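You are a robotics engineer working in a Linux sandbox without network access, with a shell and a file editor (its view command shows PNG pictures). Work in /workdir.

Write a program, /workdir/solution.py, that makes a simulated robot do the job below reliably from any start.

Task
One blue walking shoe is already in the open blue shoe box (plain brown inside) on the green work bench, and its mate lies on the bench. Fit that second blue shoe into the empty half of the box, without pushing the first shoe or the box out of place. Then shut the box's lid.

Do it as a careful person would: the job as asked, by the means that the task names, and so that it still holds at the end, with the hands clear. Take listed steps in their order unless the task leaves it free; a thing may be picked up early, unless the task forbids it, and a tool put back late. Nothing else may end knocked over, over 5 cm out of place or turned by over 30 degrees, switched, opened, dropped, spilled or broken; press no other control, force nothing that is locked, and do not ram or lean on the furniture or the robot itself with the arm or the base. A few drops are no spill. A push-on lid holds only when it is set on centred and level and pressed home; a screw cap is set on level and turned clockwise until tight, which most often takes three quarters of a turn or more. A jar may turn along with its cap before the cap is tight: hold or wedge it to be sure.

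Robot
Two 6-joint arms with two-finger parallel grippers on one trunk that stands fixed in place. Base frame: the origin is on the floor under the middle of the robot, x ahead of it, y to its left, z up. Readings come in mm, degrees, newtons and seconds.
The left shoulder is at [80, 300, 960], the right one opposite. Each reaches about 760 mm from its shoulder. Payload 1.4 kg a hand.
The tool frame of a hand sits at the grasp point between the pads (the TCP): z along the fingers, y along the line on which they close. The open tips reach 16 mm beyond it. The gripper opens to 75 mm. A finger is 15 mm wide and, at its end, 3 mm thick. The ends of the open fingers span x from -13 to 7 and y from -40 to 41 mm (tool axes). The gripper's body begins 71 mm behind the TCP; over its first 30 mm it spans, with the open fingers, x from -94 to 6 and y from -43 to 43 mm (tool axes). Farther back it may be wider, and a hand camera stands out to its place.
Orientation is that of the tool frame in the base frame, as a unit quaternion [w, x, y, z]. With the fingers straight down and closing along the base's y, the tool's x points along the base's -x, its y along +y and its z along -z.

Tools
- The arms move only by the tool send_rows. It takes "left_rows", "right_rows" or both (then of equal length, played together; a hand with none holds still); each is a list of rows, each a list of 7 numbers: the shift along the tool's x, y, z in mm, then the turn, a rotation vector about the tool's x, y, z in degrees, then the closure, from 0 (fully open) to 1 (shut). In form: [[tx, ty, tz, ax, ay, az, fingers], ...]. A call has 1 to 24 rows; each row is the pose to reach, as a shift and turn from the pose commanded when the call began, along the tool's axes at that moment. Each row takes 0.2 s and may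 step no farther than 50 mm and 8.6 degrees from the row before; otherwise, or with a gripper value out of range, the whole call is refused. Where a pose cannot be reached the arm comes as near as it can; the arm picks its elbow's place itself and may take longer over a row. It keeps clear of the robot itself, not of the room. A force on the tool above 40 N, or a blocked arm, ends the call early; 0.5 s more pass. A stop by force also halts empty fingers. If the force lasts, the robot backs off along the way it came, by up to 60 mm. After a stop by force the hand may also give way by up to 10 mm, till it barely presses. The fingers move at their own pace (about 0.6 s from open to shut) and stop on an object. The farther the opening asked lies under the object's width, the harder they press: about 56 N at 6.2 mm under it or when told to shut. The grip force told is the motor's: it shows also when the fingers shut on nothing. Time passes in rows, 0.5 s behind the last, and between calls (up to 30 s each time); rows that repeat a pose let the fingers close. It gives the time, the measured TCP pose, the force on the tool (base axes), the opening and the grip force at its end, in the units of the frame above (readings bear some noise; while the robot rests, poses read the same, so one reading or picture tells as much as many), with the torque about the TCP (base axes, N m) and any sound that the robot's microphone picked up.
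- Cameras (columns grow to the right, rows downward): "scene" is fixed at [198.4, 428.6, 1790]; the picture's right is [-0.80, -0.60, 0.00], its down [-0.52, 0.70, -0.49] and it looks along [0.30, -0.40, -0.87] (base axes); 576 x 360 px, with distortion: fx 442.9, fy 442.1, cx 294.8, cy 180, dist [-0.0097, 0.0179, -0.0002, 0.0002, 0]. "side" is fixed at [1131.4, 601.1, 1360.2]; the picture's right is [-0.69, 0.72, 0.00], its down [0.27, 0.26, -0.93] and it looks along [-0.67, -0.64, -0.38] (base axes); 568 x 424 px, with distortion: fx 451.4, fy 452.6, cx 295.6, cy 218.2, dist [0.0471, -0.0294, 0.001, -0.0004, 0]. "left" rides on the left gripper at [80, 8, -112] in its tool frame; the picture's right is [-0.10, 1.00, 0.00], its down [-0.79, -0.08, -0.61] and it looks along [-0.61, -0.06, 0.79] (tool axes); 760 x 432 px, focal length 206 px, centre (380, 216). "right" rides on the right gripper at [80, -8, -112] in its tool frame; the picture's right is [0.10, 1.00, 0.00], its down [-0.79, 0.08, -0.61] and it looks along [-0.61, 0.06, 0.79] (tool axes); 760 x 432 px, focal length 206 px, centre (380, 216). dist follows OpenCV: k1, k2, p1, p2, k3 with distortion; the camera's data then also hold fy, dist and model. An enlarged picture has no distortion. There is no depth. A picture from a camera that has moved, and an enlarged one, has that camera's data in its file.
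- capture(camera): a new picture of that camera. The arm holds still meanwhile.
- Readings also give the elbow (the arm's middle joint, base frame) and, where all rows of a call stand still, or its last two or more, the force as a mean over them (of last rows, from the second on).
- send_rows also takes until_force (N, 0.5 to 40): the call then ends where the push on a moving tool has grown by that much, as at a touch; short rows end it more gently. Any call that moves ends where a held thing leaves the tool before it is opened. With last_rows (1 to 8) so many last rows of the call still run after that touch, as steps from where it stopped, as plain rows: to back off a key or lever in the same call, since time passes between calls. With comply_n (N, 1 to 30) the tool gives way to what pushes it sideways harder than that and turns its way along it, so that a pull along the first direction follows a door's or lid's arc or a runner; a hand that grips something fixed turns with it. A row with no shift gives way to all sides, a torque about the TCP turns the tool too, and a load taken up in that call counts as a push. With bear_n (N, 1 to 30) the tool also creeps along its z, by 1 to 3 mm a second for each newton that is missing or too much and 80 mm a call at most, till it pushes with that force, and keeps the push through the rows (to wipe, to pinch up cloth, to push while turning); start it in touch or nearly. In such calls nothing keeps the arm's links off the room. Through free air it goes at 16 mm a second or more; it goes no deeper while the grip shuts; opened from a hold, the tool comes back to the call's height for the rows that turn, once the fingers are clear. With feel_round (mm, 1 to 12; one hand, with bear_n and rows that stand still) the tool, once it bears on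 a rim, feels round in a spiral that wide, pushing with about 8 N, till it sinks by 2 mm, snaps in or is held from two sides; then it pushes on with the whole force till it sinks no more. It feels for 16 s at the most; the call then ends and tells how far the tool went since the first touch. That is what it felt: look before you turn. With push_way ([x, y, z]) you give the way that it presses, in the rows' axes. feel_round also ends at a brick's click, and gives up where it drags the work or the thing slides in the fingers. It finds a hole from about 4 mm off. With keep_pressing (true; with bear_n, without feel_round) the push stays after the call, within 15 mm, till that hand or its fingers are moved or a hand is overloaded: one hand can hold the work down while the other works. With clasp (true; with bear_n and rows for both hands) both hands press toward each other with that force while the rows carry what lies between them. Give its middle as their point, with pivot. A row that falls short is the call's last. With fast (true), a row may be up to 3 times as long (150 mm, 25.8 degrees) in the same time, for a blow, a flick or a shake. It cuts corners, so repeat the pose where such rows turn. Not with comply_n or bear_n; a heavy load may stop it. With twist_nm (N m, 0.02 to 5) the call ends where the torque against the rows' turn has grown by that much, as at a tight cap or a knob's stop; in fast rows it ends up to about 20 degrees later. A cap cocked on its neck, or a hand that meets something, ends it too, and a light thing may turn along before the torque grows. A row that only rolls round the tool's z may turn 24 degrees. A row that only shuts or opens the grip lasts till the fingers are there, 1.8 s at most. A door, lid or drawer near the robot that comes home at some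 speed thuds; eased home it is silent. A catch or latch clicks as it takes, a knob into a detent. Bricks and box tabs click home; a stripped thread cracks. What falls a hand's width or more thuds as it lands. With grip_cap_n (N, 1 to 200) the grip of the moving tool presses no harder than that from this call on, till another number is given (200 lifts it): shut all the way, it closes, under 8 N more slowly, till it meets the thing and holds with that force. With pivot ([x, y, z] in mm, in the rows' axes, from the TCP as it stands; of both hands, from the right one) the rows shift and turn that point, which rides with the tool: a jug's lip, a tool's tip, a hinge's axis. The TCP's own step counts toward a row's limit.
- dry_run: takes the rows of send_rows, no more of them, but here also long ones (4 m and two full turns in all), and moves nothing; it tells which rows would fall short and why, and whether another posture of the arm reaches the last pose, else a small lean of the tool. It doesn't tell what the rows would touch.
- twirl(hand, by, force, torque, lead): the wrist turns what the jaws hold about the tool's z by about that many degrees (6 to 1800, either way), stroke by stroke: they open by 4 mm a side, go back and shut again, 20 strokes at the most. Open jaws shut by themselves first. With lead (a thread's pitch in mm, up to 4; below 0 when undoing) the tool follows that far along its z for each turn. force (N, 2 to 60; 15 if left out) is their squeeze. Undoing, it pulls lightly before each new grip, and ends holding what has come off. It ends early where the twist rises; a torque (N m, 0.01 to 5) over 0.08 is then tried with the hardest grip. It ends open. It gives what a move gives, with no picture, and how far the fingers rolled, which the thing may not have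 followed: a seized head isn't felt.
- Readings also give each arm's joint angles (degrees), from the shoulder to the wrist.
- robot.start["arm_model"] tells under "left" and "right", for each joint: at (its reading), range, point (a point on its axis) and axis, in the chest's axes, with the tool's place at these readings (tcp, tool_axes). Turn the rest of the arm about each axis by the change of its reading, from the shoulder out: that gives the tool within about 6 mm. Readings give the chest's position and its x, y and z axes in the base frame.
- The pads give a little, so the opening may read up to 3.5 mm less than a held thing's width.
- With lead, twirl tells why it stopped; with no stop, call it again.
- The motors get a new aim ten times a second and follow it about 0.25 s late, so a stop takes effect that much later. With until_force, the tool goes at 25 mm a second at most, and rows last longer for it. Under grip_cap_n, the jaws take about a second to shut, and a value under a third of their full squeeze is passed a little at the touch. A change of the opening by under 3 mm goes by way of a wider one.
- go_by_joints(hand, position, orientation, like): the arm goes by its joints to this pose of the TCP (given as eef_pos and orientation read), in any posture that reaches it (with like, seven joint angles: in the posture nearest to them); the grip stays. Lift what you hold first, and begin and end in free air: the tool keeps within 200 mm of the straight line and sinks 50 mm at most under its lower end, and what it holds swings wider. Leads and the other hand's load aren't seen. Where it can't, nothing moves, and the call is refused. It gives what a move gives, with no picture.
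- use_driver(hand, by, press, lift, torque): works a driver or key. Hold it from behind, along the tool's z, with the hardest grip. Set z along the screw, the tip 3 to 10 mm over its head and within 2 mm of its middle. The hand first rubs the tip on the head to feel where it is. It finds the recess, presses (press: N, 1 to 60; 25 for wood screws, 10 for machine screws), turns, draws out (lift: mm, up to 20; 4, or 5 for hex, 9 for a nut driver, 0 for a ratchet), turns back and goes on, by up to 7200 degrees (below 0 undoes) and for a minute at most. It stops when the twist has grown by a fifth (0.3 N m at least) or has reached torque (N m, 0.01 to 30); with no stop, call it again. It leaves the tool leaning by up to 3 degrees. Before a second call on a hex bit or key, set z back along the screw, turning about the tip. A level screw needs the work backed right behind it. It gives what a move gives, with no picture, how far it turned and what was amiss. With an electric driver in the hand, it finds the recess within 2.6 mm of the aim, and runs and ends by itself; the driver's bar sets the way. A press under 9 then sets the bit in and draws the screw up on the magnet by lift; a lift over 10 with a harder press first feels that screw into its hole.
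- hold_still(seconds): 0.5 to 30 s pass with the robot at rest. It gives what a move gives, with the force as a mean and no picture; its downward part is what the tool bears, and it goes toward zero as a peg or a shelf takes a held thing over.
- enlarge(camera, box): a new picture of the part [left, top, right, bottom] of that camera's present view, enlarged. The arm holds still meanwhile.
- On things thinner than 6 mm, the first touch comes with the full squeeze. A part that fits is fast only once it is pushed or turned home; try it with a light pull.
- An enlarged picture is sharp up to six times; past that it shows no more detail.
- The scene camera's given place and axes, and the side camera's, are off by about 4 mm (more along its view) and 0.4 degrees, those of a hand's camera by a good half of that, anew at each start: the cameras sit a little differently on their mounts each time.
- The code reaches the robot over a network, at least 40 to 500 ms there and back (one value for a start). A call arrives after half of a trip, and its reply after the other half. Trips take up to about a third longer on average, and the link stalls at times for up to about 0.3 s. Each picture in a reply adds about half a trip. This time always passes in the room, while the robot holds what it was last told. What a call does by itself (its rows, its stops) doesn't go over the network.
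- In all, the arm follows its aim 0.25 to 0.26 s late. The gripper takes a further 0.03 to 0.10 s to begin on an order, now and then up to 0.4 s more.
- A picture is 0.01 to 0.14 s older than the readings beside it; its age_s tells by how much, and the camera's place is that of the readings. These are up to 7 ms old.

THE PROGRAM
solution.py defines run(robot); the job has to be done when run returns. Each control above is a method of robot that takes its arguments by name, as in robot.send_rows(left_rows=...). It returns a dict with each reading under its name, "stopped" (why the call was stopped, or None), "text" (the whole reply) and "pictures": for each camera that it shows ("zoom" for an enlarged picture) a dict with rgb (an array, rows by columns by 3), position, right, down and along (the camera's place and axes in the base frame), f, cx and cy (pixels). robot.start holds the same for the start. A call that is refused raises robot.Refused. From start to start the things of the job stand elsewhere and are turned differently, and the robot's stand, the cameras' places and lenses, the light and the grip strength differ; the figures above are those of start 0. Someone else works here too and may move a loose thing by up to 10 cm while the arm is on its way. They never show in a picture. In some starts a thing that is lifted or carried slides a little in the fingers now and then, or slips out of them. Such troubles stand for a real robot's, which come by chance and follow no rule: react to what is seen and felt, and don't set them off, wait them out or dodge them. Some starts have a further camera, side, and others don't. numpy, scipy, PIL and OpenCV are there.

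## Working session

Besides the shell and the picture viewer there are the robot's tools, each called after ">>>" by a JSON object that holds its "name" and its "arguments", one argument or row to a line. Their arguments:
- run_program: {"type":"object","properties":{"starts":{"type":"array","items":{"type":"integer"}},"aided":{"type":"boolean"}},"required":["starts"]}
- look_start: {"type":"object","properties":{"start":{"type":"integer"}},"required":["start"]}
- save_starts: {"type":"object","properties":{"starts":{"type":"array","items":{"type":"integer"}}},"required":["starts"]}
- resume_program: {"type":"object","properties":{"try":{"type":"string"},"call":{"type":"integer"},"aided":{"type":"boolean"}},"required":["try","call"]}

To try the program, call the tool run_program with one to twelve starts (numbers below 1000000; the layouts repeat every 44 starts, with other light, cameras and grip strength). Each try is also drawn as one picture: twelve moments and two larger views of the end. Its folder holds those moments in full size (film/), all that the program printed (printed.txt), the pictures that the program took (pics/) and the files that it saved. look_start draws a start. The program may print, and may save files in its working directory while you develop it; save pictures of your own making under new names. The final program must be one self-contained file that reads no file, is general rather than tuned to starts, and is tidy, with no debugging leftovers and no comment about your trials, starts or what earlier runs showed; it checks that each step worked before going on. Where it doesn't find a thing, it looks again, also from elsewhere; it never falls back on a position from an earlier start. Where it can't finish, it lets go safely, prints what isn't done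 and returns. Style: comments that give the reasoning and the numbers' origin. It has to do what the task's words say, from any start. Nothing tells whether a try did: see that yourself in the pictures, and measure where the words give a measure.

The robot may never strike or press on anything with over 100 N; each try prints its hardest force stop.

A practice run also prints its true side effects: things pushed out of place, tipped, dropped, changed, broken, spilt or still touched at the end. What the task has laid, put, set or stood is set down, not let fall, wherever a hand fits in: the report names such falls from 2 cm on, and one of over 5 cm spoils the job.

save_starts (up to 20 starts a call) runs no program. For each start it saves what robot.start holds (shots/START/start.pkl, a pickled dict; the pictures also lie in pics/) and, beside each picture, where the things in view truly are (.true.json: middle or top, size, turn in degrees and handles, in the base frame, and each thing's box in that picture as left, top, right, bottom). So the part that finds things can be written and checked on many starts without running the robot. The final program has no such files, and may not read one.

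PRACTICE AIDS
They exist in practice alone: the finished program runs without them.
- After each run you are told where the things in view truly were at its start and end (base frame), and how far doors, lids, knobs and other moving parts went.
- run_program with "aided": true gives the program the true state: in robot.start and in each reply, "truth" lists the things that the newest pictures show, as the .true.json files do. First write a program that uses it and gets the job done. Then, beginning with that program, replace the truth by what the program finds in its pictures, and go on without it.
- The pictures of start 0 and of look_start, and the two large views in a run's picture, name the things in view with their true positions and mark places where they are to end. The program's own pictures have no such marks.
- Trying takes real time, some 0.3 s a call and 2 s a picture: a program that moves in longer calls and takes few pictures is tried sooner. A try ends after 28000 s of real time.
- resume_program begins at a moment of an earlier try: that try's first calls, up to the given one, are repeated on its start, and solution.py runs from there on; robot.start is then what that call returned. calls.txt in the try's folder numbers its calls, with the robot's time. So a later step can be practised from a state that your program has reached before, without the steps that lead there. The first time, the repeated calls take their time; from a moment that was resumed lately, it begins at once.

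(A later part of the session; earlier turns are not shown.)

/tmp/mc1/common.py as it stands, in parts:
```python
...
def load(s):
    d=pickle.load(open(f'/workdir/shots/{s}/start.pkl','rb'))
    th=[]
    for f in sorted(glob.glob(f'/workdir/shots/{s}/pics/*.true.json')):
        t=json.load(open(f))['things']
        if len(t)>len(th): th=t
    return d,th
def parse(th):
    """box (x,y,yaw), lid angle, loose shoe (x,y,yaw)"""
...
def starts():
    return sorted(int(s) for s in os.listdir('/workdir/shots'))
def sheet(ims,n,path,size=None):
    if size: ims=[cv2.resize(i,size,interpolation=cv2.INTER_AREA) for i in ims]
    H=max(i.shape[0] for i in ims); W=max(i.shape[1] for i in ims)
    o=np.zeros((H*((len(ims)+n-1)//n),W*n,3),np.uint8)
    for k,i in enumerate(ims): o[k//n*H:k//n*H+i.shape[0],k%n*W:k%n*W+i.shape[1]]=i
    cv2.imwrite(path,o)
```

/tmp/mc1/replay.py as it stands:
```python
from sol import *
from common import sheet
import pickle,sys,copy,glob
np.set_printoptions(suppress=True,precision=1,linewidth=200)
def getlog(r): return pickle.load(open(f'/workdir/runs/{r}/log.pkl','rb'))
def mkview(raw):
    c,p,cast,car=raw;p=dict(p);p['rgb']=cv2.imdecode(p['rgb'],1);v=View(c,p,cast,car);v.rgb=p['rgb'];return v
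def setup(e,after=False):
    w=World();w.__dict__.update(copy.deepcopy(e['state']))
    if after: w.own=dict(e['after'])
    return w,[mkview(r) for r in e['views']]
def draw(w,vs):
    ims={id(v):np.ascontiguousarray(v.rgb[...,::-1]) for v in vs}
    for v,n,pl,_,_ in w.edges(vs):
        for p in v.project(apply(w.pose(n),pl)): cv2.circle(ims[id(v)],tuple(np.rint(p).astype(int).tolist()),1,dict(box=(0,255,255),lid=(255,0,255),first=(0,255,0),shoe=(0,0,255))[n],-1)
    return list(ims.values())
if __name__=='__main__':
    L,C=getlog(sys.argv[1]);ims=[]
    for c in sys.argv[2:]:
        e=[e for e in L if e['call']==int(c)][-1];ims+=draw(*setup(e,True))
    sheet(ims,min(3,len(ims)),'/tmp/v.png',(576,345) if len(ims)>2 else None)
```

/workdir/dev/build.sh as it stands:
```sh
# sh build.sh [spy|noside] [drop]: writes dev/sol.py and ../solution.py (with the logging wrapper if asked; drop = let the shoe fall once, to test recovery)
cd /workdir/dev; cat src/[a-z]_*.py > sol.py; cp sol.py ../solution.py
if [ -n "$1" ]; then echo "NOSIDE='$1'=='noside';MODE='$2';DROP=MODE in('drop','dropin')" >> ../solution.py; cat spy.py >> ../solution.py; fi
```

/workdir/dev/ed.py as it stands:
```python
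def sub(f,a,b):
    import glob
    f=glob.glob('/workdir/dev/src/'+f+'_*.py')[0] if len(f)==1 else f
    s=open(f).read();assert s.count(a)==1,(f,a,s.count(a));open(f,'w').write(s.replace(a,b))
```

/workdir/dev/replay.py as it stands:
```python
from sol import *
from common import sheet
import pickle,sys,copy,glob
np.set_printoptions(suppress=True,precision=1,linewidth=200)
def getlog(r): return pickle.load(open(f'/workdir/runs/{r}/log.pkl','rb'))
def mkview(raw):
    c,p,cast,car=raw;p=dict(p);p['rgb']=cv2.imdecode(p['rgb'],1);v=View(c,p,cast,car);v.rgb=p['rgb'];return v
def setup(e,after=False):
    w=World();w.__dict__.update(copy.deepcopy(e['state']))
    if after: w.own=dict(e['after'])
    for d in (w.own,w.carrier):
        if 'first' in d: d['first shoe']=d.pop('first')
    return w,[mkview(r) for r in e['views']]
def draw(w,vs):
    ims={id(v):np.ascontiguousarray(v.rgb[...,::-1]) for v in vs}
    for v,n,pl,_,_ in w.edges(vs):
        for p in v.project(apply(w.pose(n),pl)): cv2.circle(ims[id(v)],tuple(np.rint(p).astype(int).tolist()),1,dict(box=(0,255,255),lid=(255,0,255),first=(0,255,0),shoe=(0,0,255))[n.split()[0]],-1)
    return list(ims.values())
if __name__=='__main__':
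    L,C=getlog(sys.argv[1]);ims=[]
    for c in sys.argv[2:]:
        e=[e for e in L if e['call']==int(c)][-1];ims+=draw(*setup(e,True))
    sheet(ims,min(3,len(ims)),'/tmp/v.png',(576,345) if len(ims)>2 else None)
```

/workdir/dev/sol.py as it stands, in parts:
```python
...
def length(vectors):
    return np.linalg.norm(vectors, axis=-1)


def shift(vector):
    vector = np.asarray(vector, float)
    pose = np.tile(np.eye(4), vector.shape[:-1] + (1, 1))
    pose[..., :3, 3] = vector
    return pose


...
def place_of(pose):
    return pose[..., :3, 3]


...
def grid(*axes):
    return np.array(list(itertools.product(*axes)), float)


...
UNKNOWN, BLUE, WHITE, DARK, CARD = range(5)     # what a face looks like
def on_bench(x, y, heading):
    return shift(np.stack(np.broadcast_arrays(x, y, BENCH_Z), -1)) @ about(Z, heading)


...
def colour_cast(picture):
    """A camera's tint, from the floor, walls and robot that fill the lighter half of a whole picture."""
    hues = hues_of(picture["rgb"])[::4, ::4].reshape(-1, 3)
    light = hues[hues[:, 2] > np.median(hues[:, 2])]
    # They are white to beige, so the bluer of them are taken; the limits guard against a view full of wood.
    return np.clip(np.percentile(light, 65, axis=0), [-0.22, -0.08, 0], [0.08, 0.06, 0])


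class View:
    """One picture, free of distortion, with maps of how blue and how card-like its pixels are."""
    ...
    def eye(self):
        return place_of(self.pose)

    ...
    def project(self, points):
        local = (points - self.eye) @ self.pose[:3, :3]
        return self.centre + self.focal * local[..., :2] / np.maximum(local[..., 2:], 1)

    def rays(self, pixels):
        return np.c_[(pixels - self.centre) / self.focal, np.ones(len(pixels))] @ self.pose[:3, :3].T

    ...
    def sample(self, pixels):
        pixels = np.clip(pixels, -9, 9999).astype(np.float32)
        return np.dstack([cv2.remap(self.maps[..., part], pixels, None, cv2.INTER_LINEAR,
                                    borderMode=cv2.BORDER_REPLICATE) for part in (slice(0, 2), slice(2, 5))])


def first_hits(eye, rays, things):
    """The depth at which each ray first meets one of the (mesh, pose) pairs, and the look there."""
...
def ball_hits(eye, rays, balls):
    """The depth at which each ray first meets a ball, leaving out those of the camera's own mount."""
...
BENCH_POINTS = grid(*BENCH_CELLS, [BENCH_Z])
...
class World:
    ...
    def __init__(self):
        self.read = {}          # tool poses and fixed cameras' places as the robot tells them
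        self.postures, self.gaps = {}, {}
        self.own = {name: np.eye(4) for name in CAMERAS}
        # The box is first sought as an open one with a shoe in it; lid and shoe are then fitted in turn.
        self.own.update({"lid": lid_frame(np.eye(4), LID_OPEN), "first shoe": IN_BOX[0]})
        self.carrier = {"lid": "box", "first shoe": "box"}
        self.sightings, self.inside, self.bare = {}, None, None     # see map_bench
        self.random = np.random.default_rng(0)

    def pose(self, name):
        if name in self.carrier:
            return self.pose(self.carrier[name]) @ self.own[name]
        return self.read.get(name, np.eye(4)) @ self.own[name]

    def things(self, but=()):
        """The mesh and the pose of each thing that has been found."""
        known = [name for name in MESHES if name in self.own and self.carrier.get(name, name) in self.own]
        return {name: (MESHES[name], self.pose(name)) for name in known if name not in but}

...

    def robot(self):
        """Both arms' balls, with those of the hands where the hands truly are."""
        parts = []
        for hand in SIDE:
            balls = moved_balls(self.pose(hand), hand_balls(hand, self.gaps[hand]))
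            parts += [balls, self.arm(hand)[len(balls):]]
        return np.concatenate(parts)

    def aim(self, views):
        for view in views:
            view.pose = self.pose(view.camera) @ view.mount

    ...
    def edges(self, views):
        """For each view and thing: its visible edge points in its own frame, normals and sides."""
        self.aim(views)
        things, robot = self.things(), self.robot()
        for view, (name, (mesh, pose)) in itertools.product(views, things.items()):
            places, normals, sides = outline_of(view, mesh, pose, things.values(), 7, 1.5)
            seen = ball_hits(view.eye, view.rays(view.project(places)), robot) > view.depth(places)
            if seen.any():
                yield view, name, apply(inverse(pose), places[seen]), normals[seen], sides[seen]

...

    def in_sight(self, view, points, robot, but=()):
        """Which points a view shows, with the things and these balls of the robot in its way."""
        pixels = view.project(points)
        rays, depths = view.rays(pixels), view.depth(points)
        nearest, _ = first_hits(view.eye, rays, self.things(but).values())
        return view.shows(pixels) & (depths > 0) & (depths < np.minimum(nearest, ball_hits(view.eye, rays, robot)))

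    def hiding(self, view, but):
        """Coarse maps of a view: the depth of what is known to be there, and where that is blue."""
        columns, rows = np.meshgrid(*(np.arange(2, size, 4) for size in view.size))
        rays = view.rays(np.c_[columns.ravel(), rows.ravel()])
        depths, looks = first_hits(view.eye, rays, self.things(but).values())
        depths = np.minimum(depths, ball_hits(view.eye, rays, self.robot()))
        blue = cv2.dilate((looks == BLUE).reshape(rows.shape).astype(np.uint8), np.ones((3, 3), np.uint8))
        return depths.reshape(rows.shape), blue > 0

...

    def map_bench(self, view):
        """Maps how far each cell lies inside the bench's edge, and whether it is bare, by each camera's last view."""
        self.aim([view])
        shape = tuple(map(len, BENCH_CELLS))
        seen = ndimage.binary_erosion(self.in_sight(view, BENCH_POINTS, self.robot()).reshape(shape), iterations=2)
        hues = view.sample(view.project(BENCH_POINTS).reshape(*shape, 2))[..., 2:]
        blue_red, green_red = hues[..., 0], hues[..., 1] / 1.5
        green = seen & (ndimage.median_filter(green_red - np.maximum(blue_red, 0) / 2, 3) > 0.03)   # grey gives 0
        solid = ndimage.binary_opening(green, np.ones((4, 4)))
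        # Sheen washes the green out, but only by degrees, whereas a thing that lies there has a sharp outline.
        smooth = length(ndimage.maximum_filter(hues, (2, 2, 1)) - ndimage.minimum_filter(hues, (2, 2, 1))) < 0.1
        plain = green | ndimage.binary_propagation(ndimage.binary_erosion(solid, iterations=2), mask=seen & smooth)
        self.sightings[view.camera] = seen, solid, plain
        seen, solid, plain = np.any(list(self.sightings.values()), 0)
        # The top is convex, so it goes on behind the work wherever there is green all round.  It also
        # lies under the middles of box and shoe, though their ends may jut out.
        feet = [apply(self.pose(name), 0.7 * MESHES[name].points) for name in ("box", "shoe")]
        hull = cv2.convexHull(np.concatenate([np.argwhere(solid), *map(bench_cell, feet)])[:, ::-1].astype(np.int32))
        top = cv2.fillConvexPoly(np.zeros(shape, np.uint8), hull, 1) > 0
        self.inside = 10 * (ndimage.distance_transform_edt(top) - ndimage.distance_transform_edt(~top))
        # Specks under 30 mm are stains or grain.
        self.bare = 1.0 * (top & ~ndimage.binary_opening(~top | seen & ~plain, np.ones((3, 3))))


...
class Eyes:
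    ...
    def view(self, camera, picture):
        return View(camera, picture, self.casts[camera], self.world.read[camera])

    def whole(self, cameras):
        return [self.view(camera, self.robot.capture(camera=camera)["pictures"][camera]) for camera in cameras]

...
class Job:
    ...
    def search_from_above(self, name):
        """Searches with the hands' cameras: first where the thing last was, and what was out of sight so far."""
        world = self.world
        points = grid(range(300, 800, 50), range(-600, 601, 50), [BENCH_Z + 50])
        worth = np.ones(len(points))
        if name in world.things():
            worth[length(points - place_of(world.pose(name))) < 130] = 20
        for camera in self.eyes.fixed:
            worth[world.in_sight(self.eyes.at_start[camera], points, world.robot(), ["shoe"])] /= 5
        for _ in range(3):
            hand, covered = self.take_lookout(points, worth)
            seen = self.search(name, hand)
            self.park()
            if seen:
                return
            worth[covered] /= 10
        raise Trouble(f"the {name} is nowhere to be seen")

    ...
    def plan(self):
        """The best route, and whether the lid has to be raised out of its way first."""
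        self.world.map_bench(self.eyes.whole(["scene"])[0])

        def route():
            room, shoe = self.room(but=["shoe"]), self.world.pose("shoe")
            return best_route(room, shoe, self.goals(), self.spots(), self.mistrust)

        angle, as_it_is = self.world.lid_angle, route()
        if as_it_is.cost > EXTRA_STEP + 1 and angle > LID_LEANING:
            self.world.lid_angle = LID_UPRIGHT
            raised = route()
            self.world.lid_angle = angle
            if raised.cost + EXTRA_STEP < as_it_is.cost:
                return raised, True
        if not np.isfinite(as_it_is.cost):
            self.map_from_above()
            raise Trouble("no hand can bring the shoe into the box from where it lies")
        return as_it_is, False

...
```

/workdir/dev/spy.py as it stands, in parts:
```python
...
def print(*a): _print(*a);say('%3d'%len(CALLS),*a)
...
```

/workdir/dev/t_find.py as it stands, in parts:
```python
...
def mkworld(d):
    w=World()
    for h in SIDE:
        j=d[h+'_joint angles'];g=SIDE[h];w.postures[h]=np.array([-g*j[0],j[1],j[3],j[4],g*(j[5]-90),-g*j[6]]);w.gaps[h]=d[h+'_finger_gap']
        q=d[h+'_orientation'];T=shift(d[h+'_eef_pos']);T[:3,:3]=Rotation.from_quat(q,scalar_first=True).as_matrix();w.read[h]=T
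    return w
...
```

```bash
cd /workdir/dev; cat ../runs/036_start941/dbg.txt | cut -c1-200
```

```text
  3 look box[-9.1  2.  -0.1] lid+1 sc.bo=0.19/190
  6 look
  9 look box[-9.1  2.2 -0.2] lid+1 sc.bo=0.19/187
 15 look sc.bo=0.19/187 ri.bo=0.57/118
 19 look sc.bo=0.07/208 ri.bo=0.57/121
 23 look sc.bo=0.03/164
 30 look box[21.5  1.   0. ] lid+1 sc.bo=0.03/174 le.bo=0.62/136
 34 look box[ 0.8  2.4 -0.2] lid+1 sc.bo=0.01/185 le.bo=0.70/138
 39 look box[-2.   2.1 -0.2] lid+1 shoe[-2.   0.6  0.   0.3  0. ] sc.sh=0.72/145
route 6.4 right [1,180,0,-38,-25] (array([ 355., -230.]), -60) 1230
route 2.1 right [1,180,15,-38,7.0] (array([ 430., -200.]), -60) 1336
 45 look box[ 3.   0.7 -0. ] lid+1 shoe[3.8 0.2 0.  0.  0. ] sc.bo=0.19/150 sc.sh=0.72/68 ri.bo=0.56/71 ri.sh=0.60/92
 49 look box[ 4.8  0.3 -0.1] lid+1 shoe[ 3.8 -0.3  0.  -0.6  0. ] sc.bo=0.19/188 sc.sh=0.74/50 ri.bo=0.57/73 ri.sh=0.62/93
 53 look box[ 7.4  0.6 -0. ] lid+1 shoe[ 4.3 -0.1  0.  -0.3  0. ] sc.bo=0.19/192 sc.sh=0.76/40 ri.bo=0.55/72 ri.sh=0.63/90
 56 see_lid 151 box[ 4.8  0.2 -0.1] lid+1 shoe[4.4 0.4 0.  0.1 0. ]
 60 slid False [4.3 0.1] lid 151 true 150.0
 63 slid False [ 6.5 -0.7] lid 144 true 145.6
 66 slid False [ 7.3 -1.3] lid 136 true 137.5
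 69 slid False [ 7.  -1.4] lid 129 true 130.5
 72 slid False [ 3.5 -1.2] lid 122 true 122.7
 75 slid False [4.  2.9] lid 115 true 114.8
 78 slid False [2.7 1.2] lid 107 true 107.4
 81 slid False [1.4 2. ] lid 100 true 99.9
 84 slid False [1.1 2.1] lid 100 true 99.8
 87 see_lid 101 box[ 3.9 -1.7 -0.2] lid+1 shoe[ 6.7 -0.6 -0.   0.1  0. ]
 92 look box[ 4.8 -2.2 -0.1] lid+1 shoe[ 5.1 -0.5 -0.   0.   0. ] sc.bo=0.37/690 sc.sh=0.73/364
 95 look sc.bo=0.27/281 sc.sh=0.77/99
 98 look sc.bo=0.29/325 sc.sh=0.80/69
105 look box[ 3.2 -1.9 -0.4] lid+1 shoe[ 5.1 -0.3 -0.  -0.   0. ] sc.bo=0.29/327 sc.sh=0.79/71 le.bo=0.65/85
109 look box[ 3.  -3.2 -0.3] lid+1 shoe[ 5.5 -1.6 -0.  -0.8  0. ] sc.bo=0.31/309 sc.sh=0.75/55 le.bo=0.66/85
route 2.1 right [1,180,15,-38,7.0] (array([ 430., -200.]), -60) 1452
117 look box[-0.3  0.1  0. ] lid+1 shoe[ 1.8 -0.3 -0.  -0.2  0. ] sc.bo=0.91/96 sc.sh=0.72/184 ri.bo=0.79/184 ri.sh=0.83/114
122 look box[-0.1 -1.1 -0. ] lid-1 shoe[-17.2  68.9  -0.    4.8   0. ] sc.bo=0.89/97 sc.sh=0.05/147 ri.bo=0.69/182 ri.sh=0.05/110
126 look box[-1.1  1.  -0.3] lid+1 shoe[ 1.5 -0.6  0.  -1.3  0. ] sc.bo=0.66/157 sc.sh=0.73/147 ri.bo=0.82/142 ri.sh=0.73/146
126 Looking again: the shoe is no longer where it was.
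131 look box[ 3.7 -1.  -0.1] lid+1 shoe[ 5.2 -0.6  0.  -0.6  0. ] sc.bo=0.36/747 sc.sh=0.74/474
134 look sc.bo=0.26/281 sc.sh=0.77/121
137 look sc.bo=0.28/323 sc.sh=0.77/146
144 look box[ 2.6 -1.7 -0.4] lid+1 shoe[ 5.4 -0.6  0.  -0.7  0. ] sc.bo=0.28/324 sc.sh=0.77/146 le.bo=0.62/86 le.sh=0.56/17
148 look box[ 2.3 -2.8 -0.3] lid+1 shoe[ 5.3 -0.5  0.  -0.8  0. ] sc.bo=0.30/312 sc.sh=0.77/144 le.bo=0.61/86 le.sh=0.53/20
route 1.1 left [1,180,43,-50,7.0] None 1416
157 look box[-4.3 -4.3 -0.1] lid+2 shoe[-3.9 -0.1  0.  -0.5  0. ] sc.bo=0.61/149 sc.sh=0.73/172 le.bo=0.82/164 le.sh=0.68/91
161 look box[-2.2 -5.8 -0.4] lid+1 shoe[ 0.9  0.6  0.  -0.1  0. ] sc.bo=0.64/150 sc.sh=0.73/149 le.bo=0.83/154 le.sh=0.74/105
173 look box[-0.7 -6.1 -0.1] lid+1 shoe[-4.2  3.2 12.3  0.4 -0. ] sc.bo=0.78/134 sc.sh=0.75/119 le.bo=0.59/27 le.sh=0.56/31
174 Looking again: the left arm did not get there (stopped in row 8 (left hand): the held thing left the tool; the commanded pose is now the measured one).
179 look box[-1.7 -3.8 -0.1] lid+1 shoe[ 8.  -0.1  0.  -0.8  0. ] sc.bo=0.41/409 sc.sh=0.38/371
182 look sc.bo=0.28/278 sc.sh=0.74/132
185 look sc.bo=0.70/139 sc.sh=0.70/221
route 2.5 right [1,180,15,-58,7.0] (array([ 405., -230.]), -60) 1407
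191 look box[-0.4 -0.7 -0.3] lid+1 shoe[ 1.5 -2.   0.  -0.6  0. ] sc.bo=0.66/135 sc.sh=0.66/103 ri.bo=0.77/175 ri.sh=0.83/115
198 look box[-0.7  0.6 -0.4] lid+1 shoe[ 1.  -1.4  0.  -0.3  0. ] sc.bo=0.65/141 sc.sh=0.66/109 ri.bo=0.80/162 ri.sh=0.84/129
206 look box[ 0.7  2.7 -0.1] lid+1 shoe[ 2.7  2.6  4.4  0.  -0.2] sc.bo=0.64/138 sc.sh=0.67/86 ri.bo=0.87/159 ri.sh=0.82/99
211 look box[2.3 4.4 0.7] lid+2 shoe[ 5.1  2.2  6.7  0.  -1.1] sc.bo=0.80/69 sc.sh=0.77/120 ri.bo=0.95/185 ri.sh=0.76/108
223 look box[ 5.5 -1.2 -0.1] lid+2 shoe[ 5.  -0.3  0.  -0.2  0. ] sc.bo=0.37/350 sc.sh=0.81/247
226 look sc.bo=0.26/281 sc.sh=0.84/42
route 1.3 left [-1,0,45,-66,7.0] None 1388
232 look box[-1.6 -4.1 -1. ] lid+2 shoe[-3.6  2.9  0.   0.7  0. ] sc.bo=0.78/75 sc.sh=0.77/184 le.bo=0.80/43 le.sh=0.69/108
237 look box[-0.3 -6.9 -0.4] lid+2 shoe[2.4 0.5 0.  0.2 0. ] sc.bo=0.83/68 sc.sh=0.80/172 le.sh=0.81/113
247 look box[-4.6 -5.1 -0.6] lid+1 shoe[-7.   3.7 12.   1.1 -0.6] sc.bo=0.81/61 sc.sh=0.80/158 le.sh=0.78/109
252 look box[-0.2 -4.3 -0. ] lid+1 shoe[ 1.7  0.7  3.2 -0.8  0.2] sc.bo=0.16/218 sc.sh=0.61/99 le.bo=0.75/62 le.sh=0.82/103
257 look box[ 2.6 -4.7 -0.1] lid+1 shoe[ 6.3  0.7  2.7 -0.5  0.8] sc.bo=0.18/230 sc.sh=0.56/105 le.bo=0.58/71 le.sh=0.82/104
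261 look box[ 2.8 -3.8 -0.6] lid+7 shoe[7.3 5.2 6.7 3.2 3.2] sc.bo=0.19/249 sc.sh=0.42/117 le.bo=0.59/72 le.sh=0.81/99
265 look box[ 7.  -6.6 -0.2] lid+1 shoe[ 7.6  0.5  2.  -0.3 -0.2] sc.bo=0.20/256 sc.sh=0.54/114 le.bo=0.57/71 le.sh=0.83/104
270 look box[ 3.3 -4.4 -0.1] lid+1 shoe[ 5.2  1.1  3.9  0.5 -0.1] sc.bo=0.21/266 sc.sh=0.30/80 le.bo=0.75/125 le.sh=0.87/40
279 look box[ 3.  -6.1  0. ] lid+1 shoe[ 5.4 -0.8  0.   0.1  0. ] sc.bo=0.21/266 sc.sh=0.28/74 le.bo=0.76/142 le.sh=0.72/25
283 look box[ 5.1 -4.2  0. ] lid+1 shoe[ 5.8 -2.   0.   0.5  0. ] sc.bo=0.34/534 sc.sh=0.40/239
286 look sc.bo=0.25/280 sc.sh=0.33/111
289 look sc.bo=0.43/242 sc.sh=0.38/148
292 look sc.bo=0.47/210 sc.sh=0.55/94
298 look box[ 3.6 -4.7 -0.1] lid+1 shoe[12.4 -9.1 -9.8 13.9 39.8] sc.bo=0.47/218 sc.sh=0.57/91 le.bo=0.74/170 le.sh=0.22/50
302 look box[ 2.  -2.5 -0.1] lid+1 shoe[ 4.9 -5.5 -3.  11.6 34.8] sc.bo=0.47/213 sc.sh=0.51/113 le.bo=0.74/173 le.sh=0.21/54
306 look box[ 7.9 -9.2  0.1] lid+1 shoe[ 6.2 -2.5 -4.  -0.4  0. ] sc.bo=0.34/278 sc.sh=0.37/143 le.bo=0.69/179 le.sh=0.63/69
309 look box[ 5.7 -8.   0.1] lid+1 shoe[ 7.2 -3.1 -4.  -0.   0. ] sc.bo=0.37/271 sc.sh=0.37/142 le.bo=0.77/180 le.sh=0.63/67
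312 look box[ 6.1 -5.7  0. ] lid+1 shoe[ 8.4 -4.4 -4.   0.4  0. ] sc.bo=0.25/282 sc.sh=0.39/92
315 look sc.bo=0.25/282 sc.sh=0.33/113
321 look box[-1.6 -4.3  0.2] lid+7 shoe[ 2.1 -3.3 -4.  -0.1  0. ] sc.bo=0.24/281 sc.sh=0.32/106 le.bo=0.75/182 le.sh=0.73/70
324 see_lid 101 box[ 4.9 -3.6 -0. ] lid+1 shoe[ 9.7 -4.8 -4.   0.4  0. ]
330 look box[ 6.9 -4.9  0.1] lid+1 shoe[ 9.6 -4.9 -4.   0.6  0. ] sc.bo=0.20/223 sc.sh=0.40/70
334 look box[-1.6  1.  -0.1] lid+7 shoe[ 6.1 -6.  -4.   0.9  0. ] sc.bo=0.26/279 sc.sh=0.34/111
338 look box[ 9.4 -4.7  0.2] lid+1 shoe[ 8.3 -4.4 -4.   0.1  0. ] sc.bo=0.25/282 sc.sh=0.40/94
338 Looking again: the box is no longer where it was.
342 look box[ 6.  -3.6  0. ] lid+1 shoe[ 8.4 -4.9 -4.   0.6  0. ] sc.bo=0.25/281 sc.sh=0.41/95
345 look sc.bo=0.25/277 sc.sh=0.31/111
351 look box[-2.  -3.8  0.2] lid+7 shoe[ 1.6 -3.5 -4.   0.1  0. ] sc.bo=0.25/281 sc.sh=0.31/105 le.bo=0.74/176 le.sh=0.71/72
354 see_lid 101 box[ 4.9 -3.4 -0. ] lid+1 shoe[10.  -4.8 -4.   0.4  0. ]
360 look box[ 4.4 -5.2  0.1] lid+1 shoe[ 9.6 -4.9 -4.   0.6  0. ] sc.bo=0.21/222 sc.sh=0.40/70
364 look box[ 5.1 -4.8  0.2] lid+1 shoe[ 8.9 -4.9 -4.   0.8  0. ] sc.bo=0.25/279 sc.sh=0.39/84
368 look box[ 0.3 -2.9 -0.1] lid+1 shoe[ 8.1 -5.3 -4.   0.5  0. ] sc.bo=0.25/276 sc.sh=0.38/94
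368 Looking again: the box is no longer where it was.
372 look box[ 5.  -3.8  0.1] lid+1 shoe[ 8.9 -4.8 -4.   0.7  0. ] sc.bo=0.25/279 sc.sh=0.37/87
375 look sc.bo=0.25/277 sc.sh=0.32/110
381 look box[-2.  -3.8  0.2] lid+7 shoe[ 2.  -3.3 -4.  -0.1  0. ] sc.bo=0.25/281 sc.sh=0.31/104 le.bo=0.75/174 le.sh=0.75/74
384 see_lid 101 box[ 4.9 -3.4 -0. ] lid+1 shoe[ 9.9 -5.  -4.   0.5  0. ]
390 look box[ 5.8 -4.2  0. ] lid+1 shoe[ 9.6 -4.9 -4.   0.6  0. ] sc.bo=0.21/223 sc.sh=0.40/70
394 look box[-2.3  1.  -0.2] lid+7 shoe[ 5.8 -6.  -4.   0.7  0. ] sc.bo=0.25/278 sc.sh=0.32/109
398 look box[ 2.2 -2.3 -0.2] lid+1 shoe[ 8.7 -5.3 -4.   0.7  0. ] sc.bo=0.25/278 sc.sh=0.38/88
398 Looking again: the box is no longer where it was.
402 look box[ 5.5 -3.3  0. ] lid+1 shoe[ 8.7 -4.8 -4.   0.6  0. ] sc.bo=0.25/279 sc.sh=0.38/85
405 look sc.bo=0.25/278 sc.sh=0.31/111
411 look box[ 3.8 -4.   0.1] lid+1 shoe[ 5.3 -3.4 -4.   0.   0. ] sc.bo=0.25/279 sc.sh=0.38/88 le.bo=0.75/177 le.sh=0.66/69
414 see_lid 101 box[ 5.9 -3.5 -0.1] lid+1 shoe[ 9.8 -5.1 -4.   0.6  0. ]
420 look box[ 2.  -2.1 -0.3] lid+1 shoe[ 9.3 -5.9 -4.   0.9  0. ] sc.bo=0.20/220 sc.sh=0.36/71
424 look box[ 1.1 -1.1 -0.1] lid+1 shoe[ 8.5 -5.4 -4.   0.4  0. ] sc.bo=0.25/275 sc.sh=0.40/95
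428 look box[-0.3 -1.9 -0.1] lid+1 shoe[ 8.9 -5.9 -4.   0.9  0. ] sc.bo=0.25/274 sc.sh=0.38/92
428 Looking again: the box is no longer where it was.
428 Not done: the lid is not shut.  The reason: the box is no longer where it was.
cpu 807 calls 430
```

```bash
cd /workdir/dev; cat common.py; cat t_find.py; ls ../shots | wc -l; ls ../shots | tr '\n' ' '
```

```text
import pickle, json, glob, os, numpy as np, cv2
def load(s):
    d=pickle.load(open(f'/workdir/shots/{s}/start.pkl','rb'))
    th=[]
    for f in sorted(glob.glob(f'/workdir/shots/{s}/pics/*.true.json')):
        t=json.load(open(f))['things']
        if len(t)>len(th): th=t
    return d,th
def parse(th):
    """box (x,y,yaw), lid angle, loose shoe (x,y,yaw)"""
    lid=[t for t in th if t['name'].endswith('box lid')]
    b=[t for t in th if t['name']=='blue shoe box']
    if b: c=b[0].get('centre',b[0].get('top')); box=np.array([c[0],c[1],b[0]['yaw']])
    else:
        a=-np.array(lid[0]['axis']); box=np.array([lid[0]['pivot'][0]+111*a[1],lid[0]['pivot'][1]-111*a[0],np.degrees(np.arctan2(a[1],a[0]))])
    sh=[t for t in th if t['name']=='walking shoe']
    sh.sort(key=lambda t:np.hypot(t['centre'][0]-box[0],t['centre'][1]-box[1]))
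    return box,(lid[0]['now'] if lid else 150.),np.array(sh[-1]['centre'][:2]+[sh[-1]['yaw']])
def starts():
    return sorted(int(s) for s in os.listdir('/workdir/shots'))
def sheet(ims,n,path,size=None):
    if size: ims=[cv2.resize(i,size,interpolation=cv2.INTER_AREA) for i in ims]
    H=max(i.shape[0] for i in ims); W=max(i.shape[1] for i in ims)
    o=np.zeros((H*((len(ims)+n-1)//n),W*n,3),np.uint8)
    for k,i in enumerate(ims): o[k//n*H:k//n*H+i.shape[0],k%n*W:k%n*W+i.shape[1]]=i
    cv2.imwrite(path,o)
from sol import *
from common import *
import time,sys
np.set_printoptions(suppress=True,precision=1,linewidth=200)
def mkworld(d):
    w=World()
    for h in SIDE:
        j=d[h+'_joint angles'];g=SIDE[h];w.postures[h]=np.array([-g*j[0],j[1],j[3],j[4],g*(j[5]-90),-g*j[6]]);w.gaps[h]=d[h+'_finger_gap']
        q=d[h+'_orientation'];T=shift(d[h+'_eef_pos']);T[:3,:3]=Rotation.from_quat(q,scalar_first=True).as_matrix();w.read[h]=T
    return w
def err(T,g): return np.array([*(T[:2,3]-g[:2]),(heading_of(T)-g[2]+180)%360-180])
if __name__=='__main__':
  for s in (list(map(int,sys.argv[2:])) or starts()):
   o=''
   for cs in sys.argv[1].split('/'):
    d,th=load(s); b,l,g=parse(th); w=mkworld(d);vs=[]
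    for c in cs.split(','):
        p=d['pictures'][c]; w.read[c]=shift(p['position']);vs.append(View(c,p,colour_cast(p),w.read[c]))
    f=w.find_box(vs);f2=w.find_shoe(vs)
    e=err(w.pose('box'),b);e2=err(w.pose('shoe'),g) if 'shoe' in w.own else np.full(3,999)
    o+=' | box %.0fmm %.0fd lid%+.0f %.2f shoe %.0fmm %.0fd %.2f'%(length(e[:2]),e[2],w.lid_angle-l,agreement(f,'box'),length(e2[:2]),e2[2],agreement(f2,'shoe'))
   print(s,s%44,b.round().astype(int),o,flush=True)
75
0 1 10 11 12 13 14 15 16 17 176004 18 19 2 20 21 22 220 220005 23 24 25 26 264 264006 27 28 29 3 30 308 308007 31 32 33 34 35 352 352008 36 37 38 39 396 396009 4 40 41 42 43 440 4400 44001 440010 484 484011 5 528 528012 572 572013 6 616 616014 660 660015 7 704 704016 748017 8 836019 88 88002 9 
```

```bash
cd /workdir/dev; export OMP_NUM_THREADS=1 OPENBLAS_NUM_THREADS=1; cat > t_screen.py <<'EOF'
from replay import *
import os
res=[];ims=[]
done=set()
for r in sorted(os.listdir('/workdir/runs'))[::-1]:
    s=r.split('start')[-1]
    if s in done or not os.path.exists(f'/workdir/runs/{r}/log.pkl'): continue
    try:
        L,C=getlog(r)
        e=L[0];w,vs=setup(e,True);box,lid,sh=e['truth']
        v=[v for v in vs if v.camera=='scene'][0]
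        if length(place_of(w.pose('box'))[:2]-box['centre'][:2])>20: print(r,'box not found first');continue
    except Exception as x: continue
    done.add(s)
    w.aim([v])
    pixels=grid(*(np.arange(2,size,5) for size in v.size));rays=v.rays(pixels)
    depths,looks=first_hits(v.eye,rays,w.things().values())
    due=np.isin(looks,(BLUE,CARD))&(depths<ball_hits(v.eye,rays,w.robot()))
    shown=ndimage.maximum_filter(v.maps[...,:2].max(-1),7)[tuple(pixels.T[::-1].astype(int))]>0.5
    share=(due&~shown).sum()/due.sum()
    im=np.ascontiguousarray(v.rgb[...,::-1])
    for p in pixels[due&~shown]: cv2.circle(im,tuple(p.astype(int).tolist()),1,(0,0,255),-1)
    res.append((share,r,im))
res.sort(key=lambda x:-x[0])
print(len(res),[(round(a,2),r[9:]) for a,r,_ in res[:30]],np.median([a for a,_,_ in res]))
sheet([i for _,_,i in res[:9]],3,'/tmp/v.png')
EOF
timeout 550 python3 t_screen.py
```

```text
036_start941 box not found first
035_start941 box not found first
034_start941 box not found first
033_start948 box not found first
033_start947 box not found first
033_start946 box not found first
033_start945 box not found first
033_start944 box not found first
033_start942 box not found first
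033_start941 box not found first
033_start940 box not found first
033_start939 box not found first
033_start938 box not found first
033_start937 box not found first
032_start936 box not found first
032_start935 box not found first
032_start934 box not found first
032_start933 box not found first
032_start932 box not found first
032_start931 box not found first
032_start929 box not found first
032_start928 box not found first
032_start927 box not found first
032_start925 box not found first
032_start916 box not found first
032_start886 box not found first
031_start905 box not found first
030_start905 box not found first
029_start918 box not found first
029_start905 box not found first
029_start886 box not found first
029_start882 box not found first
028_start921 box not found first
028_start918 box not found first
028_start916 box not found first
028_start912 box not found first
028_start910 box not found first
028_start905 box not found first
028_start903 box not found first
028_start900 box not found first
028_start898 box not found first
028_start886 box not found first
028_start884 box not found first
028_start882 box not found first
027_start88 box not found first
027_start660 box not found first
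027_start572 box not found first
027_start264 box not found first
023_start88 box not found first
023_start87 box not found first
023_start85 box not found first
023_start83 box not found first
023_start82 box not found first
023_start80 box not found first
023_start76 box not found first
021_start205 box not found first
021_start203 box not found first
021_start202 box not found first
021_start199 box not found first
021_start198 box not found first
021_start196 box not found first
021_start193 box not found first
021_start191 box not found first
021_start189 box not found first
021_start180 box not found first
021_start177 box not found first
020_start160 box not found first
020_start153 box not found first
020_start148 box not found first
020_start132 box not found first
019_start74 box not found first
019_start68 box not found first
019_start60 box not found first
019_start53 box not found first
019_start49 box not found first
019_start46 box not found first
018_start90 box not found first
018_start112 box not found first
018_start105 box not found first
018_start104 box not found first
017_start88002 box not found first
017_start616014 box not found first
017_start51 box not found first
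016_start88002 box not found first
016_start616014 box not found first
016_start53 box not found first
016_start51 box not found first
015_start748017 box not found first
015_start572013 box not found first
015_start352008 box not found first
013_start56 box not found first
013_start55 box not found first
013_start54 box not found first
013_start53 box not found first
013_start52 box not found first
013_start51 box not found first
012_start44 box not found first
012_start31 box not found first
012_start29 box not found first
012_start25 box not found first
012_start24 box not found first
012_start22 box not found first
012_start18 box not found first
012_start15 box not found first
012_start14 box not found first
011_start30 box not found first
011_start28 box not found first
011_start27 box not found first
011_start23 box not found first
011_start21 box not found first
011_start12 box not found first
011_start11 box not found first
21 [(np.float64(0.41), '179'), (np.float64(0.16), '162'), (np.float64(0.05), '94'), (np.float64(0.04), '2'), (np.float64(0.03), '138'), (np.float64(0.02), '9'), (np.float64(0.02), '16'), (np.float64(0.02), '20'), (np.float64(0.02), '26'), (np.float64(0.02), '1'), (np.float64(0.01), '8'), (np.float64(0.01), '5'), (np.float64(0.01), '7'), (np.float64(0.01), '10'), (np.float64(0.01), '13'), (np.float64(0.01), '3'), (np.float64(0.01), '4'), (np.float64(0.01), '17'), (np.float64(0.01), '118'), (np.float64(0.0), '0'), (np.float64(0.0), '6')] 0.013435700575815739
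```

```bash
cd /workdir/dev; export OMP_NUM_THREADS=1 OPENBLAS_NUM_THREADS=1; python3 - <<'EOF'
s=open('t_screen.py').read()
a=s.index("        if length(place_of(w.pose('box'))");b=s.index("    except")
s=s[:a]+"        w.own.update(box=on_bench(*box['centre'][:2],box['yaw']),scene=np.eye(4));w.lid_angle=151\n"+s[b:]
s=s.replace("(round(a,2),r[9:])","'%.2f:%s'%(a,r)")
open('t_screen.py','w').write(s)
EOF
timeout 550 python3 t_screen.py
```

```text
115 ['0.43:018_start105', '0.37:036_start941', '0.23:015_start748017', '0.17:032_start936', '0.14:015_start572013', '0.09:017_start51', '0.08:032_start933', '0.07:021_start193', '0.06:033_start946', '0.05:019_start53', '0.05:020_start138', '0.04:009_start2', '0.03:011_start11', '0.03:032_start929', '0.03:010_start8', '0.03:028_start910', '0.03:010_start20', '0.03:012_start31', '0.03:013_start55', '0.03:027_start88', '0.03:032_start932', '0.02:032_start928', '0.02:010_start9', '0.02:033_start944', '0.02:021_start177', '0.02:018_start94', '0.02:033_start942', '0.02:021_start202', '0.02:033_start948', '0.02:021_start179'] 0.010075566750629723
```

View /tmp/v.png

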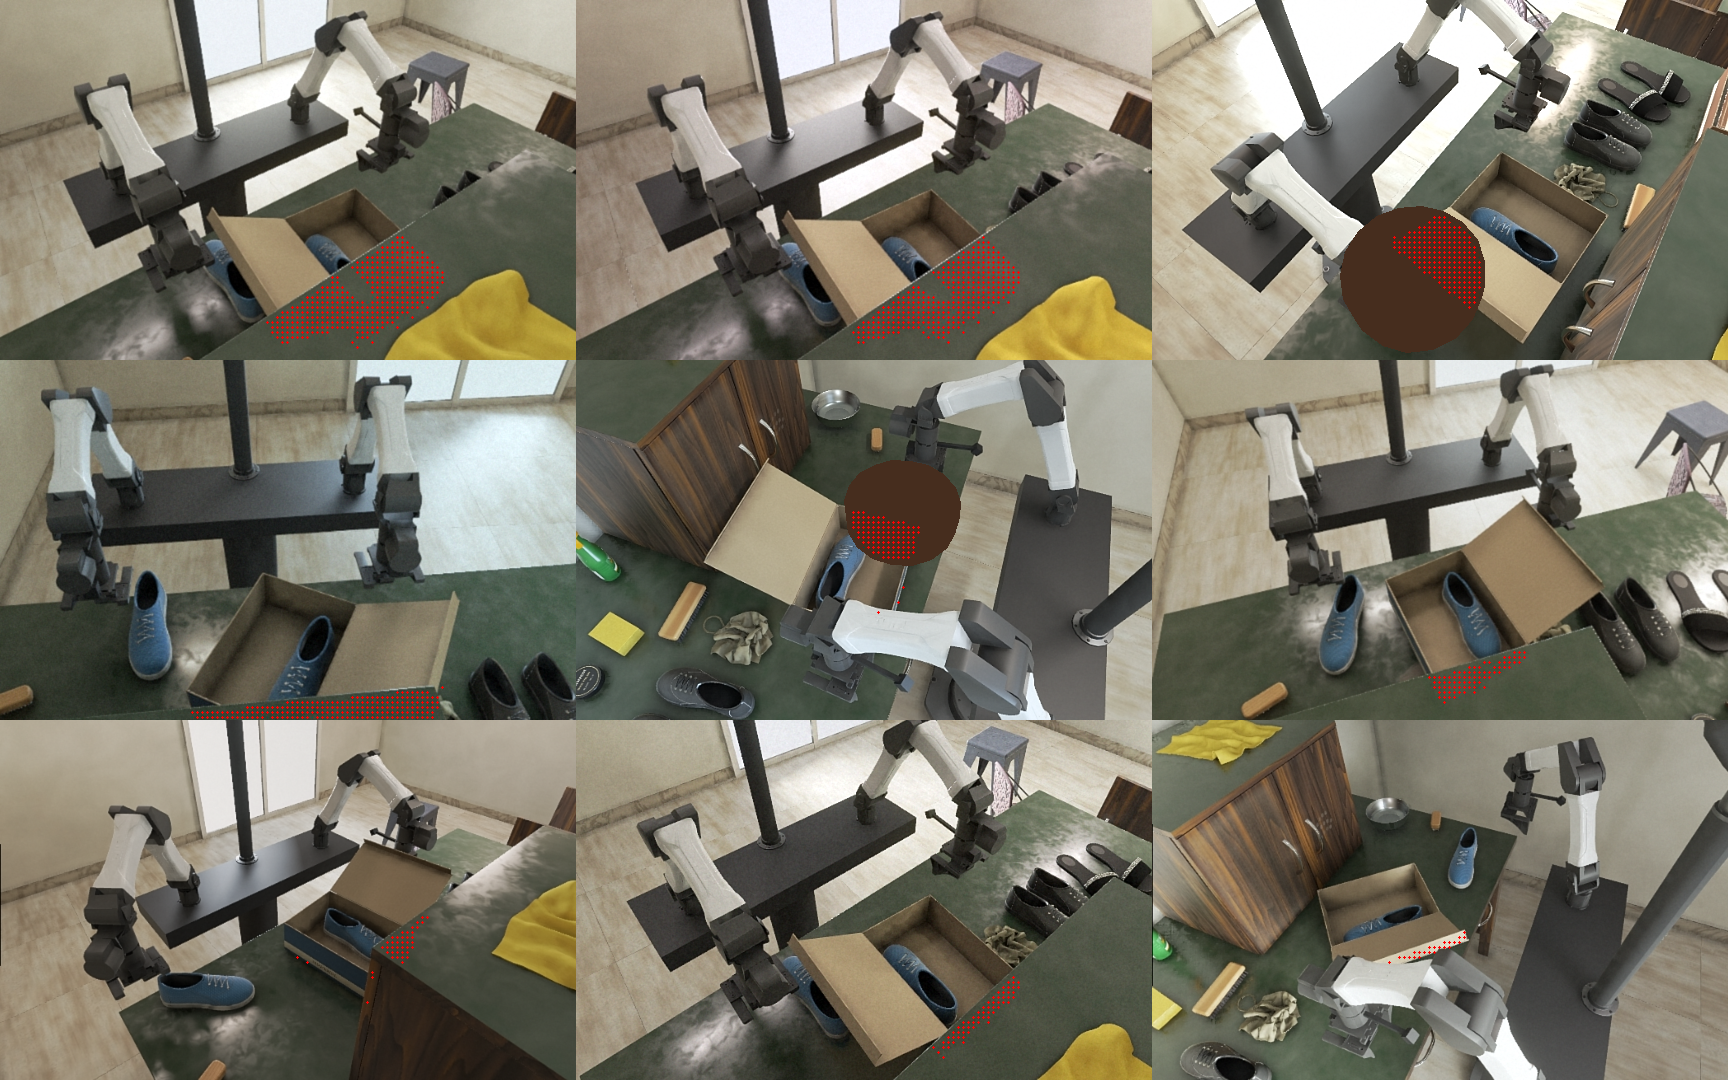

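```bash
cd /workdir/dev; export OMP_NUM_THREADS=1 OPENBLAS_NUM_THREADS=1; cat > /tmp/e1.py <<'EOF'
from ed import sub
sub('d','''        self.sightings, self.inside, self.bare = {}, None, None     # see map_bench
''','''        self.sightings, self.inside, self.bare = {}, None, None     # see map_bench
        self.screen = []                                            # see map_screen
''')
sub('d','''    def robot(self):
        """Both arms' balls, with those of the hands where the hands truly are."""
        parts = []
''','''    def hindrances(self):
        """Balls that block the cameras' sight: the screen, and both arms with the hands where they truly are."""
        parts = [np.reshape(self.screen, (-1, 4))]
''')
sub('d','''        things, robot = self.things(), self.robot()
''','''        things, balls = self.things(), self.hindrances()
''')
sub('d','view.rays(view.project(places)), robot) >','view.rays(view.project(places)), balls) >')
sub('d','''    def in_sight(self, view, points, robot, but=()):
        """Which points a view shows, with the things and these balls of the robot in its way."""''','''    def in_sight(self, view, points, balls, but=()):
        """Which points a view shows, with the things and these balls in its way."""''')
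sub('d','ball_hits(view.eye, rays, robot)))','ball_hits(view.eye, rays, balls)))')
sub('d','ball_hits(view.eye, rays, self.robot()))','ball_hits(view.eye, rays, self.hindrances()))')
sub('d','''        seen = ndimage.binary_erosion(self.in_sight(view, BENCH_POINTS, self.robot()).reshape(shape), iterations=2)
''','''        seen = self.in_sight(view, BENCH_POINTS, self.hindrances()).reshape(shape)
        seen = ndimage.binary_erosion(seen, iterations=2)
''')
sub('d','''    def map_bench(self, view):
''','''    def map_screen(self, view):
        """Finds where furniture screens the work from a camera.  Small balls before its eye stand in for that."""
        self.aim([view])
        self.screen = []
        pixels = np.dstack(np.meshgrid(*(np.arange(3, size, 6) for size in view.size)))
        rays = view.rays(pixels.reshape(-1, 2))
        depths, looks = first_hits(view.eye, rays, self.things().values())
        due = np.isin(looks, (BLUE, CARD)) & (depths < ball_hits(view.eye, rays, self.hindrances()))
        missing = due.reshape(pixels.shape[:2]) & (view.sample(pixels)[..., :2].max(-1) < 0.2)
        # Smaller patches are print, shade or glare.  A ball covers its own pixels and reaches to its neighbours'.
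        screened = ndimage.binary_opening(missing, np.ones((5, 5))).ravel()
        self.screen = [np.r_[view.eye + 200 * ray, 3] for ray in rays[screened]]

    def map_bench(self, view):
''')
sub('g','points, world.robot(), ["shoe"]','points, world.hindrances(), ["shoe"]')
sub('g','''        self.world.map_bench(self.eyes.whole(["scene"])[0])
''','''        view = self.eyes.whole(["scene"])[0]
        self.world.map_screen(view)
        self.world.map_bench(view)
''')
EOF
PYTHONPATH=. python3 /tmp/e1.py; grep -n "robot()" src/* *.py | grep -v "^sol.py" | cut -c1-150; sh build.sh noside
cat > t_screen.py <<'EOF'
from replay import *
import os
res=[];ims=[]
done=set()
def one(w,v,r):
    w.map_screen(v)
    im=np.ascontiguousarray(v.rgb[...,::-1])
    if w.screen:
        pixels=grid(*(np.arange(2,size,4) for size in v.size))
        for p in pixels[np.isfinite(ball_hits(v.eye,v.rays(pixels),np.array(w.screen)))]: cv2.circle(im,tuple(p.astype(int).tolist()),1,(0,0,255),-1)
    res.append((len(w.screen),r,im))
for r in sorted(os.listdir('/workdir/runs'))[::-1]:
    s=r.split('start')[-1]
    if s in done or r[:3]=='015' or not os.path.exists(f'/workdir/runs/{r}/log.pkl'): continue
    try:
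        L,C=getlog(r)
        e=L[0];w,vs=setup(e,True);box,lid,sh=e['truth']
        v=[v for v in vs if v.camera=='scene'][0]
        w.own.update(box=on_bench(*box['centre'][:2],box['yaw']),scene=np.eye(4));w.lid_angle=151
    except Exception as x: continue
    done.add(s);one(w,v,r)
from t_find import mkworld,load,parse,starts
for s in starts():
    if str(s) in done: continue
    d,th=load(s);b,l,g=parse(th);w=mkworld(d);p=d['pictures']['scene'];w.read['scene']=shift(p['position']);v=View('scene',p,colour_cast(p),w.read['scene']);v.rgb=p['rgb']
    w.own['box']=on_bench(*b);one(w,v,'shot%d'%s)
res.sort(key=lambda x:-x[0])
print(len(res),['%d:%s'%(a,r) for a,r,_ in res[:20]])
sheet([i for _,_,i in res[:6]],3,'/tmp/v.png')
EOF
timeout 550 python3 t_screen.py
```

```text
cand_027.py:564:        things, robot = self.things(), self.robot()
cand_027.py:660:        depths = np.minimum(depths, ball_hits(view.eye, rays, self.robot()))
cand_027.py:763:        seen = ndimage.binary_erosion(self.in_sight(view, BENCH_POINTS, self.robot()).reshape(shape), iterations=2)
cand_027.py:1437:            worth[world.in_sight(self.eyes.at_start[camera], points, world.robot(), ["shoe"])] /= 5
final_022.py:563:        things, robot = self.things(), self.robot()
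final_022.py:659:        depths = np.minimum(depths, ball_hits(view.eye, rays, self.robot()))
final_022.py:762:        hidden = ndimage.binary_dilation(~self.in_sight(view, points, self.robot()).reshape(shape), iterations=2)
final_022.py:1422:            worth[world.in_sight(self.eyes.at_start[camera], points, world.robot(), ["shoe"])] /= 5
t_screen.py:18:    due=np.isin(looks,(BLUE,CARD))&(depths<ball_hits(v.eye,rays,w.robot()))
x8.py:6:    hidden = ndimage.binary_dilation(~self.in_sight(view, points, self.robot()).reshape(shape), iterations=2)
150 ['231:018_start105', '157:036_start941', '65:032_start936', '62:shot484', '0:033_start948', '0:033_start947', '0:033_start946', '0:033_start945', '0:033_start944', '0:033_start942', '0:033_start940', '0:033_start939', '0:033_start938', '0:033_start937', '0:032_start935', '0:032_start934', '0:032_start933', '0:032_start932', '0:032_start931', '0:032_start929']
```

View /tmp/v.png

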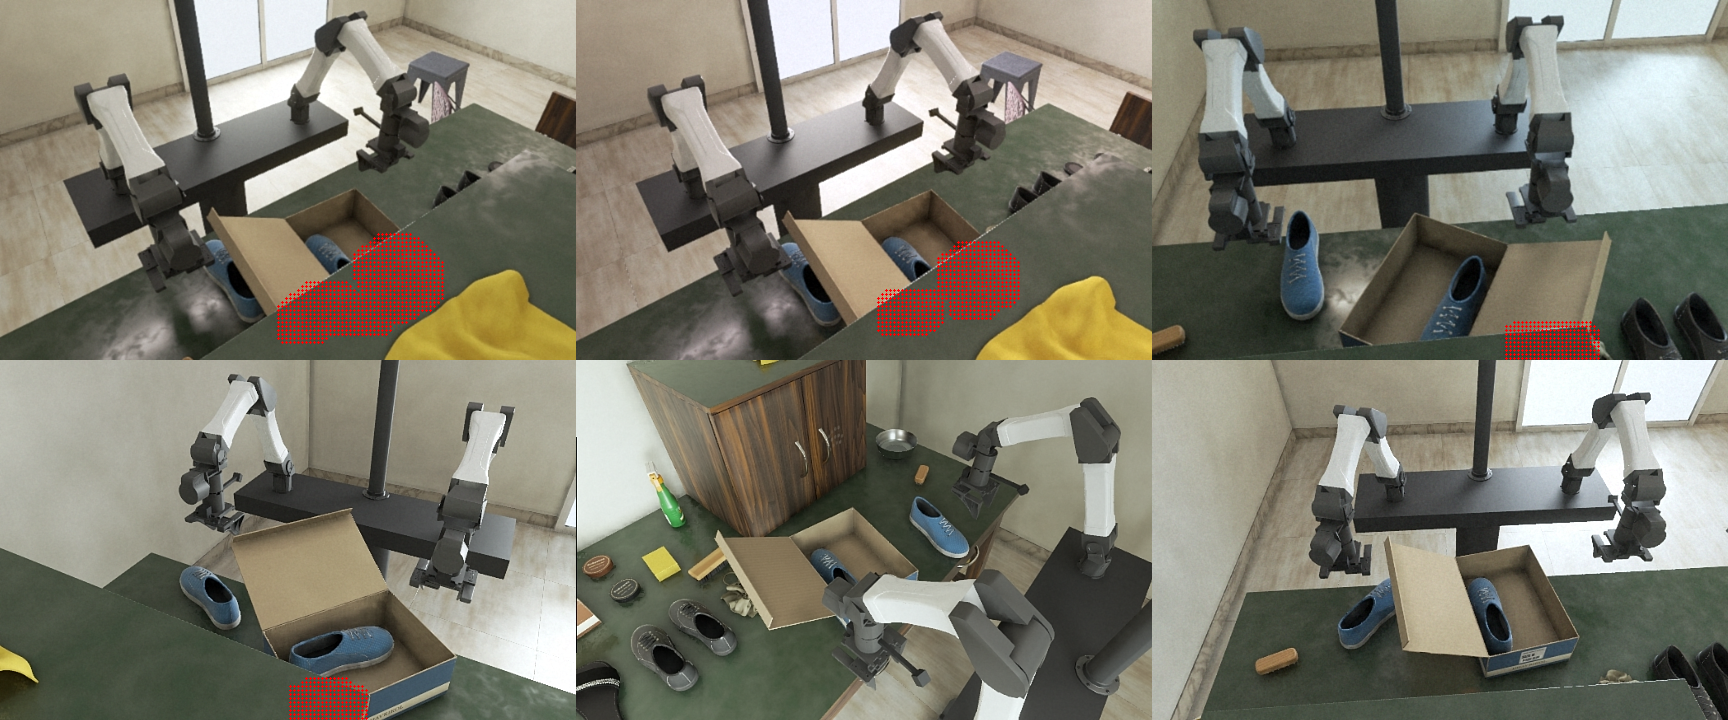

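```bash
cd /workdir/dev; export OMP_NUM_THREADS=1 OPENBLAS_NUM_THREADS=1; cat > /tmp/e1.py <<'EOF'
from ed import sub
sub('d','''        # Smaller patches are print, shade or glare.  A ball covers its own pixels and reaches to its neighbours'.
        screened = ndimage.binary_opening(missing, np.ones((5, 5))).ravel()
        self.screen = [np.r_[view.eye + 200 * ray, 3] for ray in rays[screened]]
''','''        # Patches that are nowhere 24 pixels wide are print, shade or glare.  Each ball reaches to the next.
        screened = ndimage.binary_propagation(ndimage.binary_erosion(missing, np.ones((4, 4))), mask=missing)
        self.screen = [np.r_[view.eye + 200 * ray, 3] for ray in rays[screened.ravel()]]
''')
EOF
PYTHONPATH=. python3 /tmp/e1.py; sh build.sh noside; sed -i 's/res\[:6\]/res[:9]/' t_screen.py; timeout 550 python3 t_screen.py
```

```text
150 ['270:018_start105', '227:036_start941', '160:032_start936', '92:shot484', '60:017_start51', '31:032_start933', '0:033_start948', '0:033_start947', '0:033_start946', '0:033_start945', '0:033_start944', '0:033_start942', '0:033_start940', '0:033_start939', '0:033_start938', '0:033_start937', '0:032_start935', '0:032_start934', '0:032_start932', '0:032_start931']
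```

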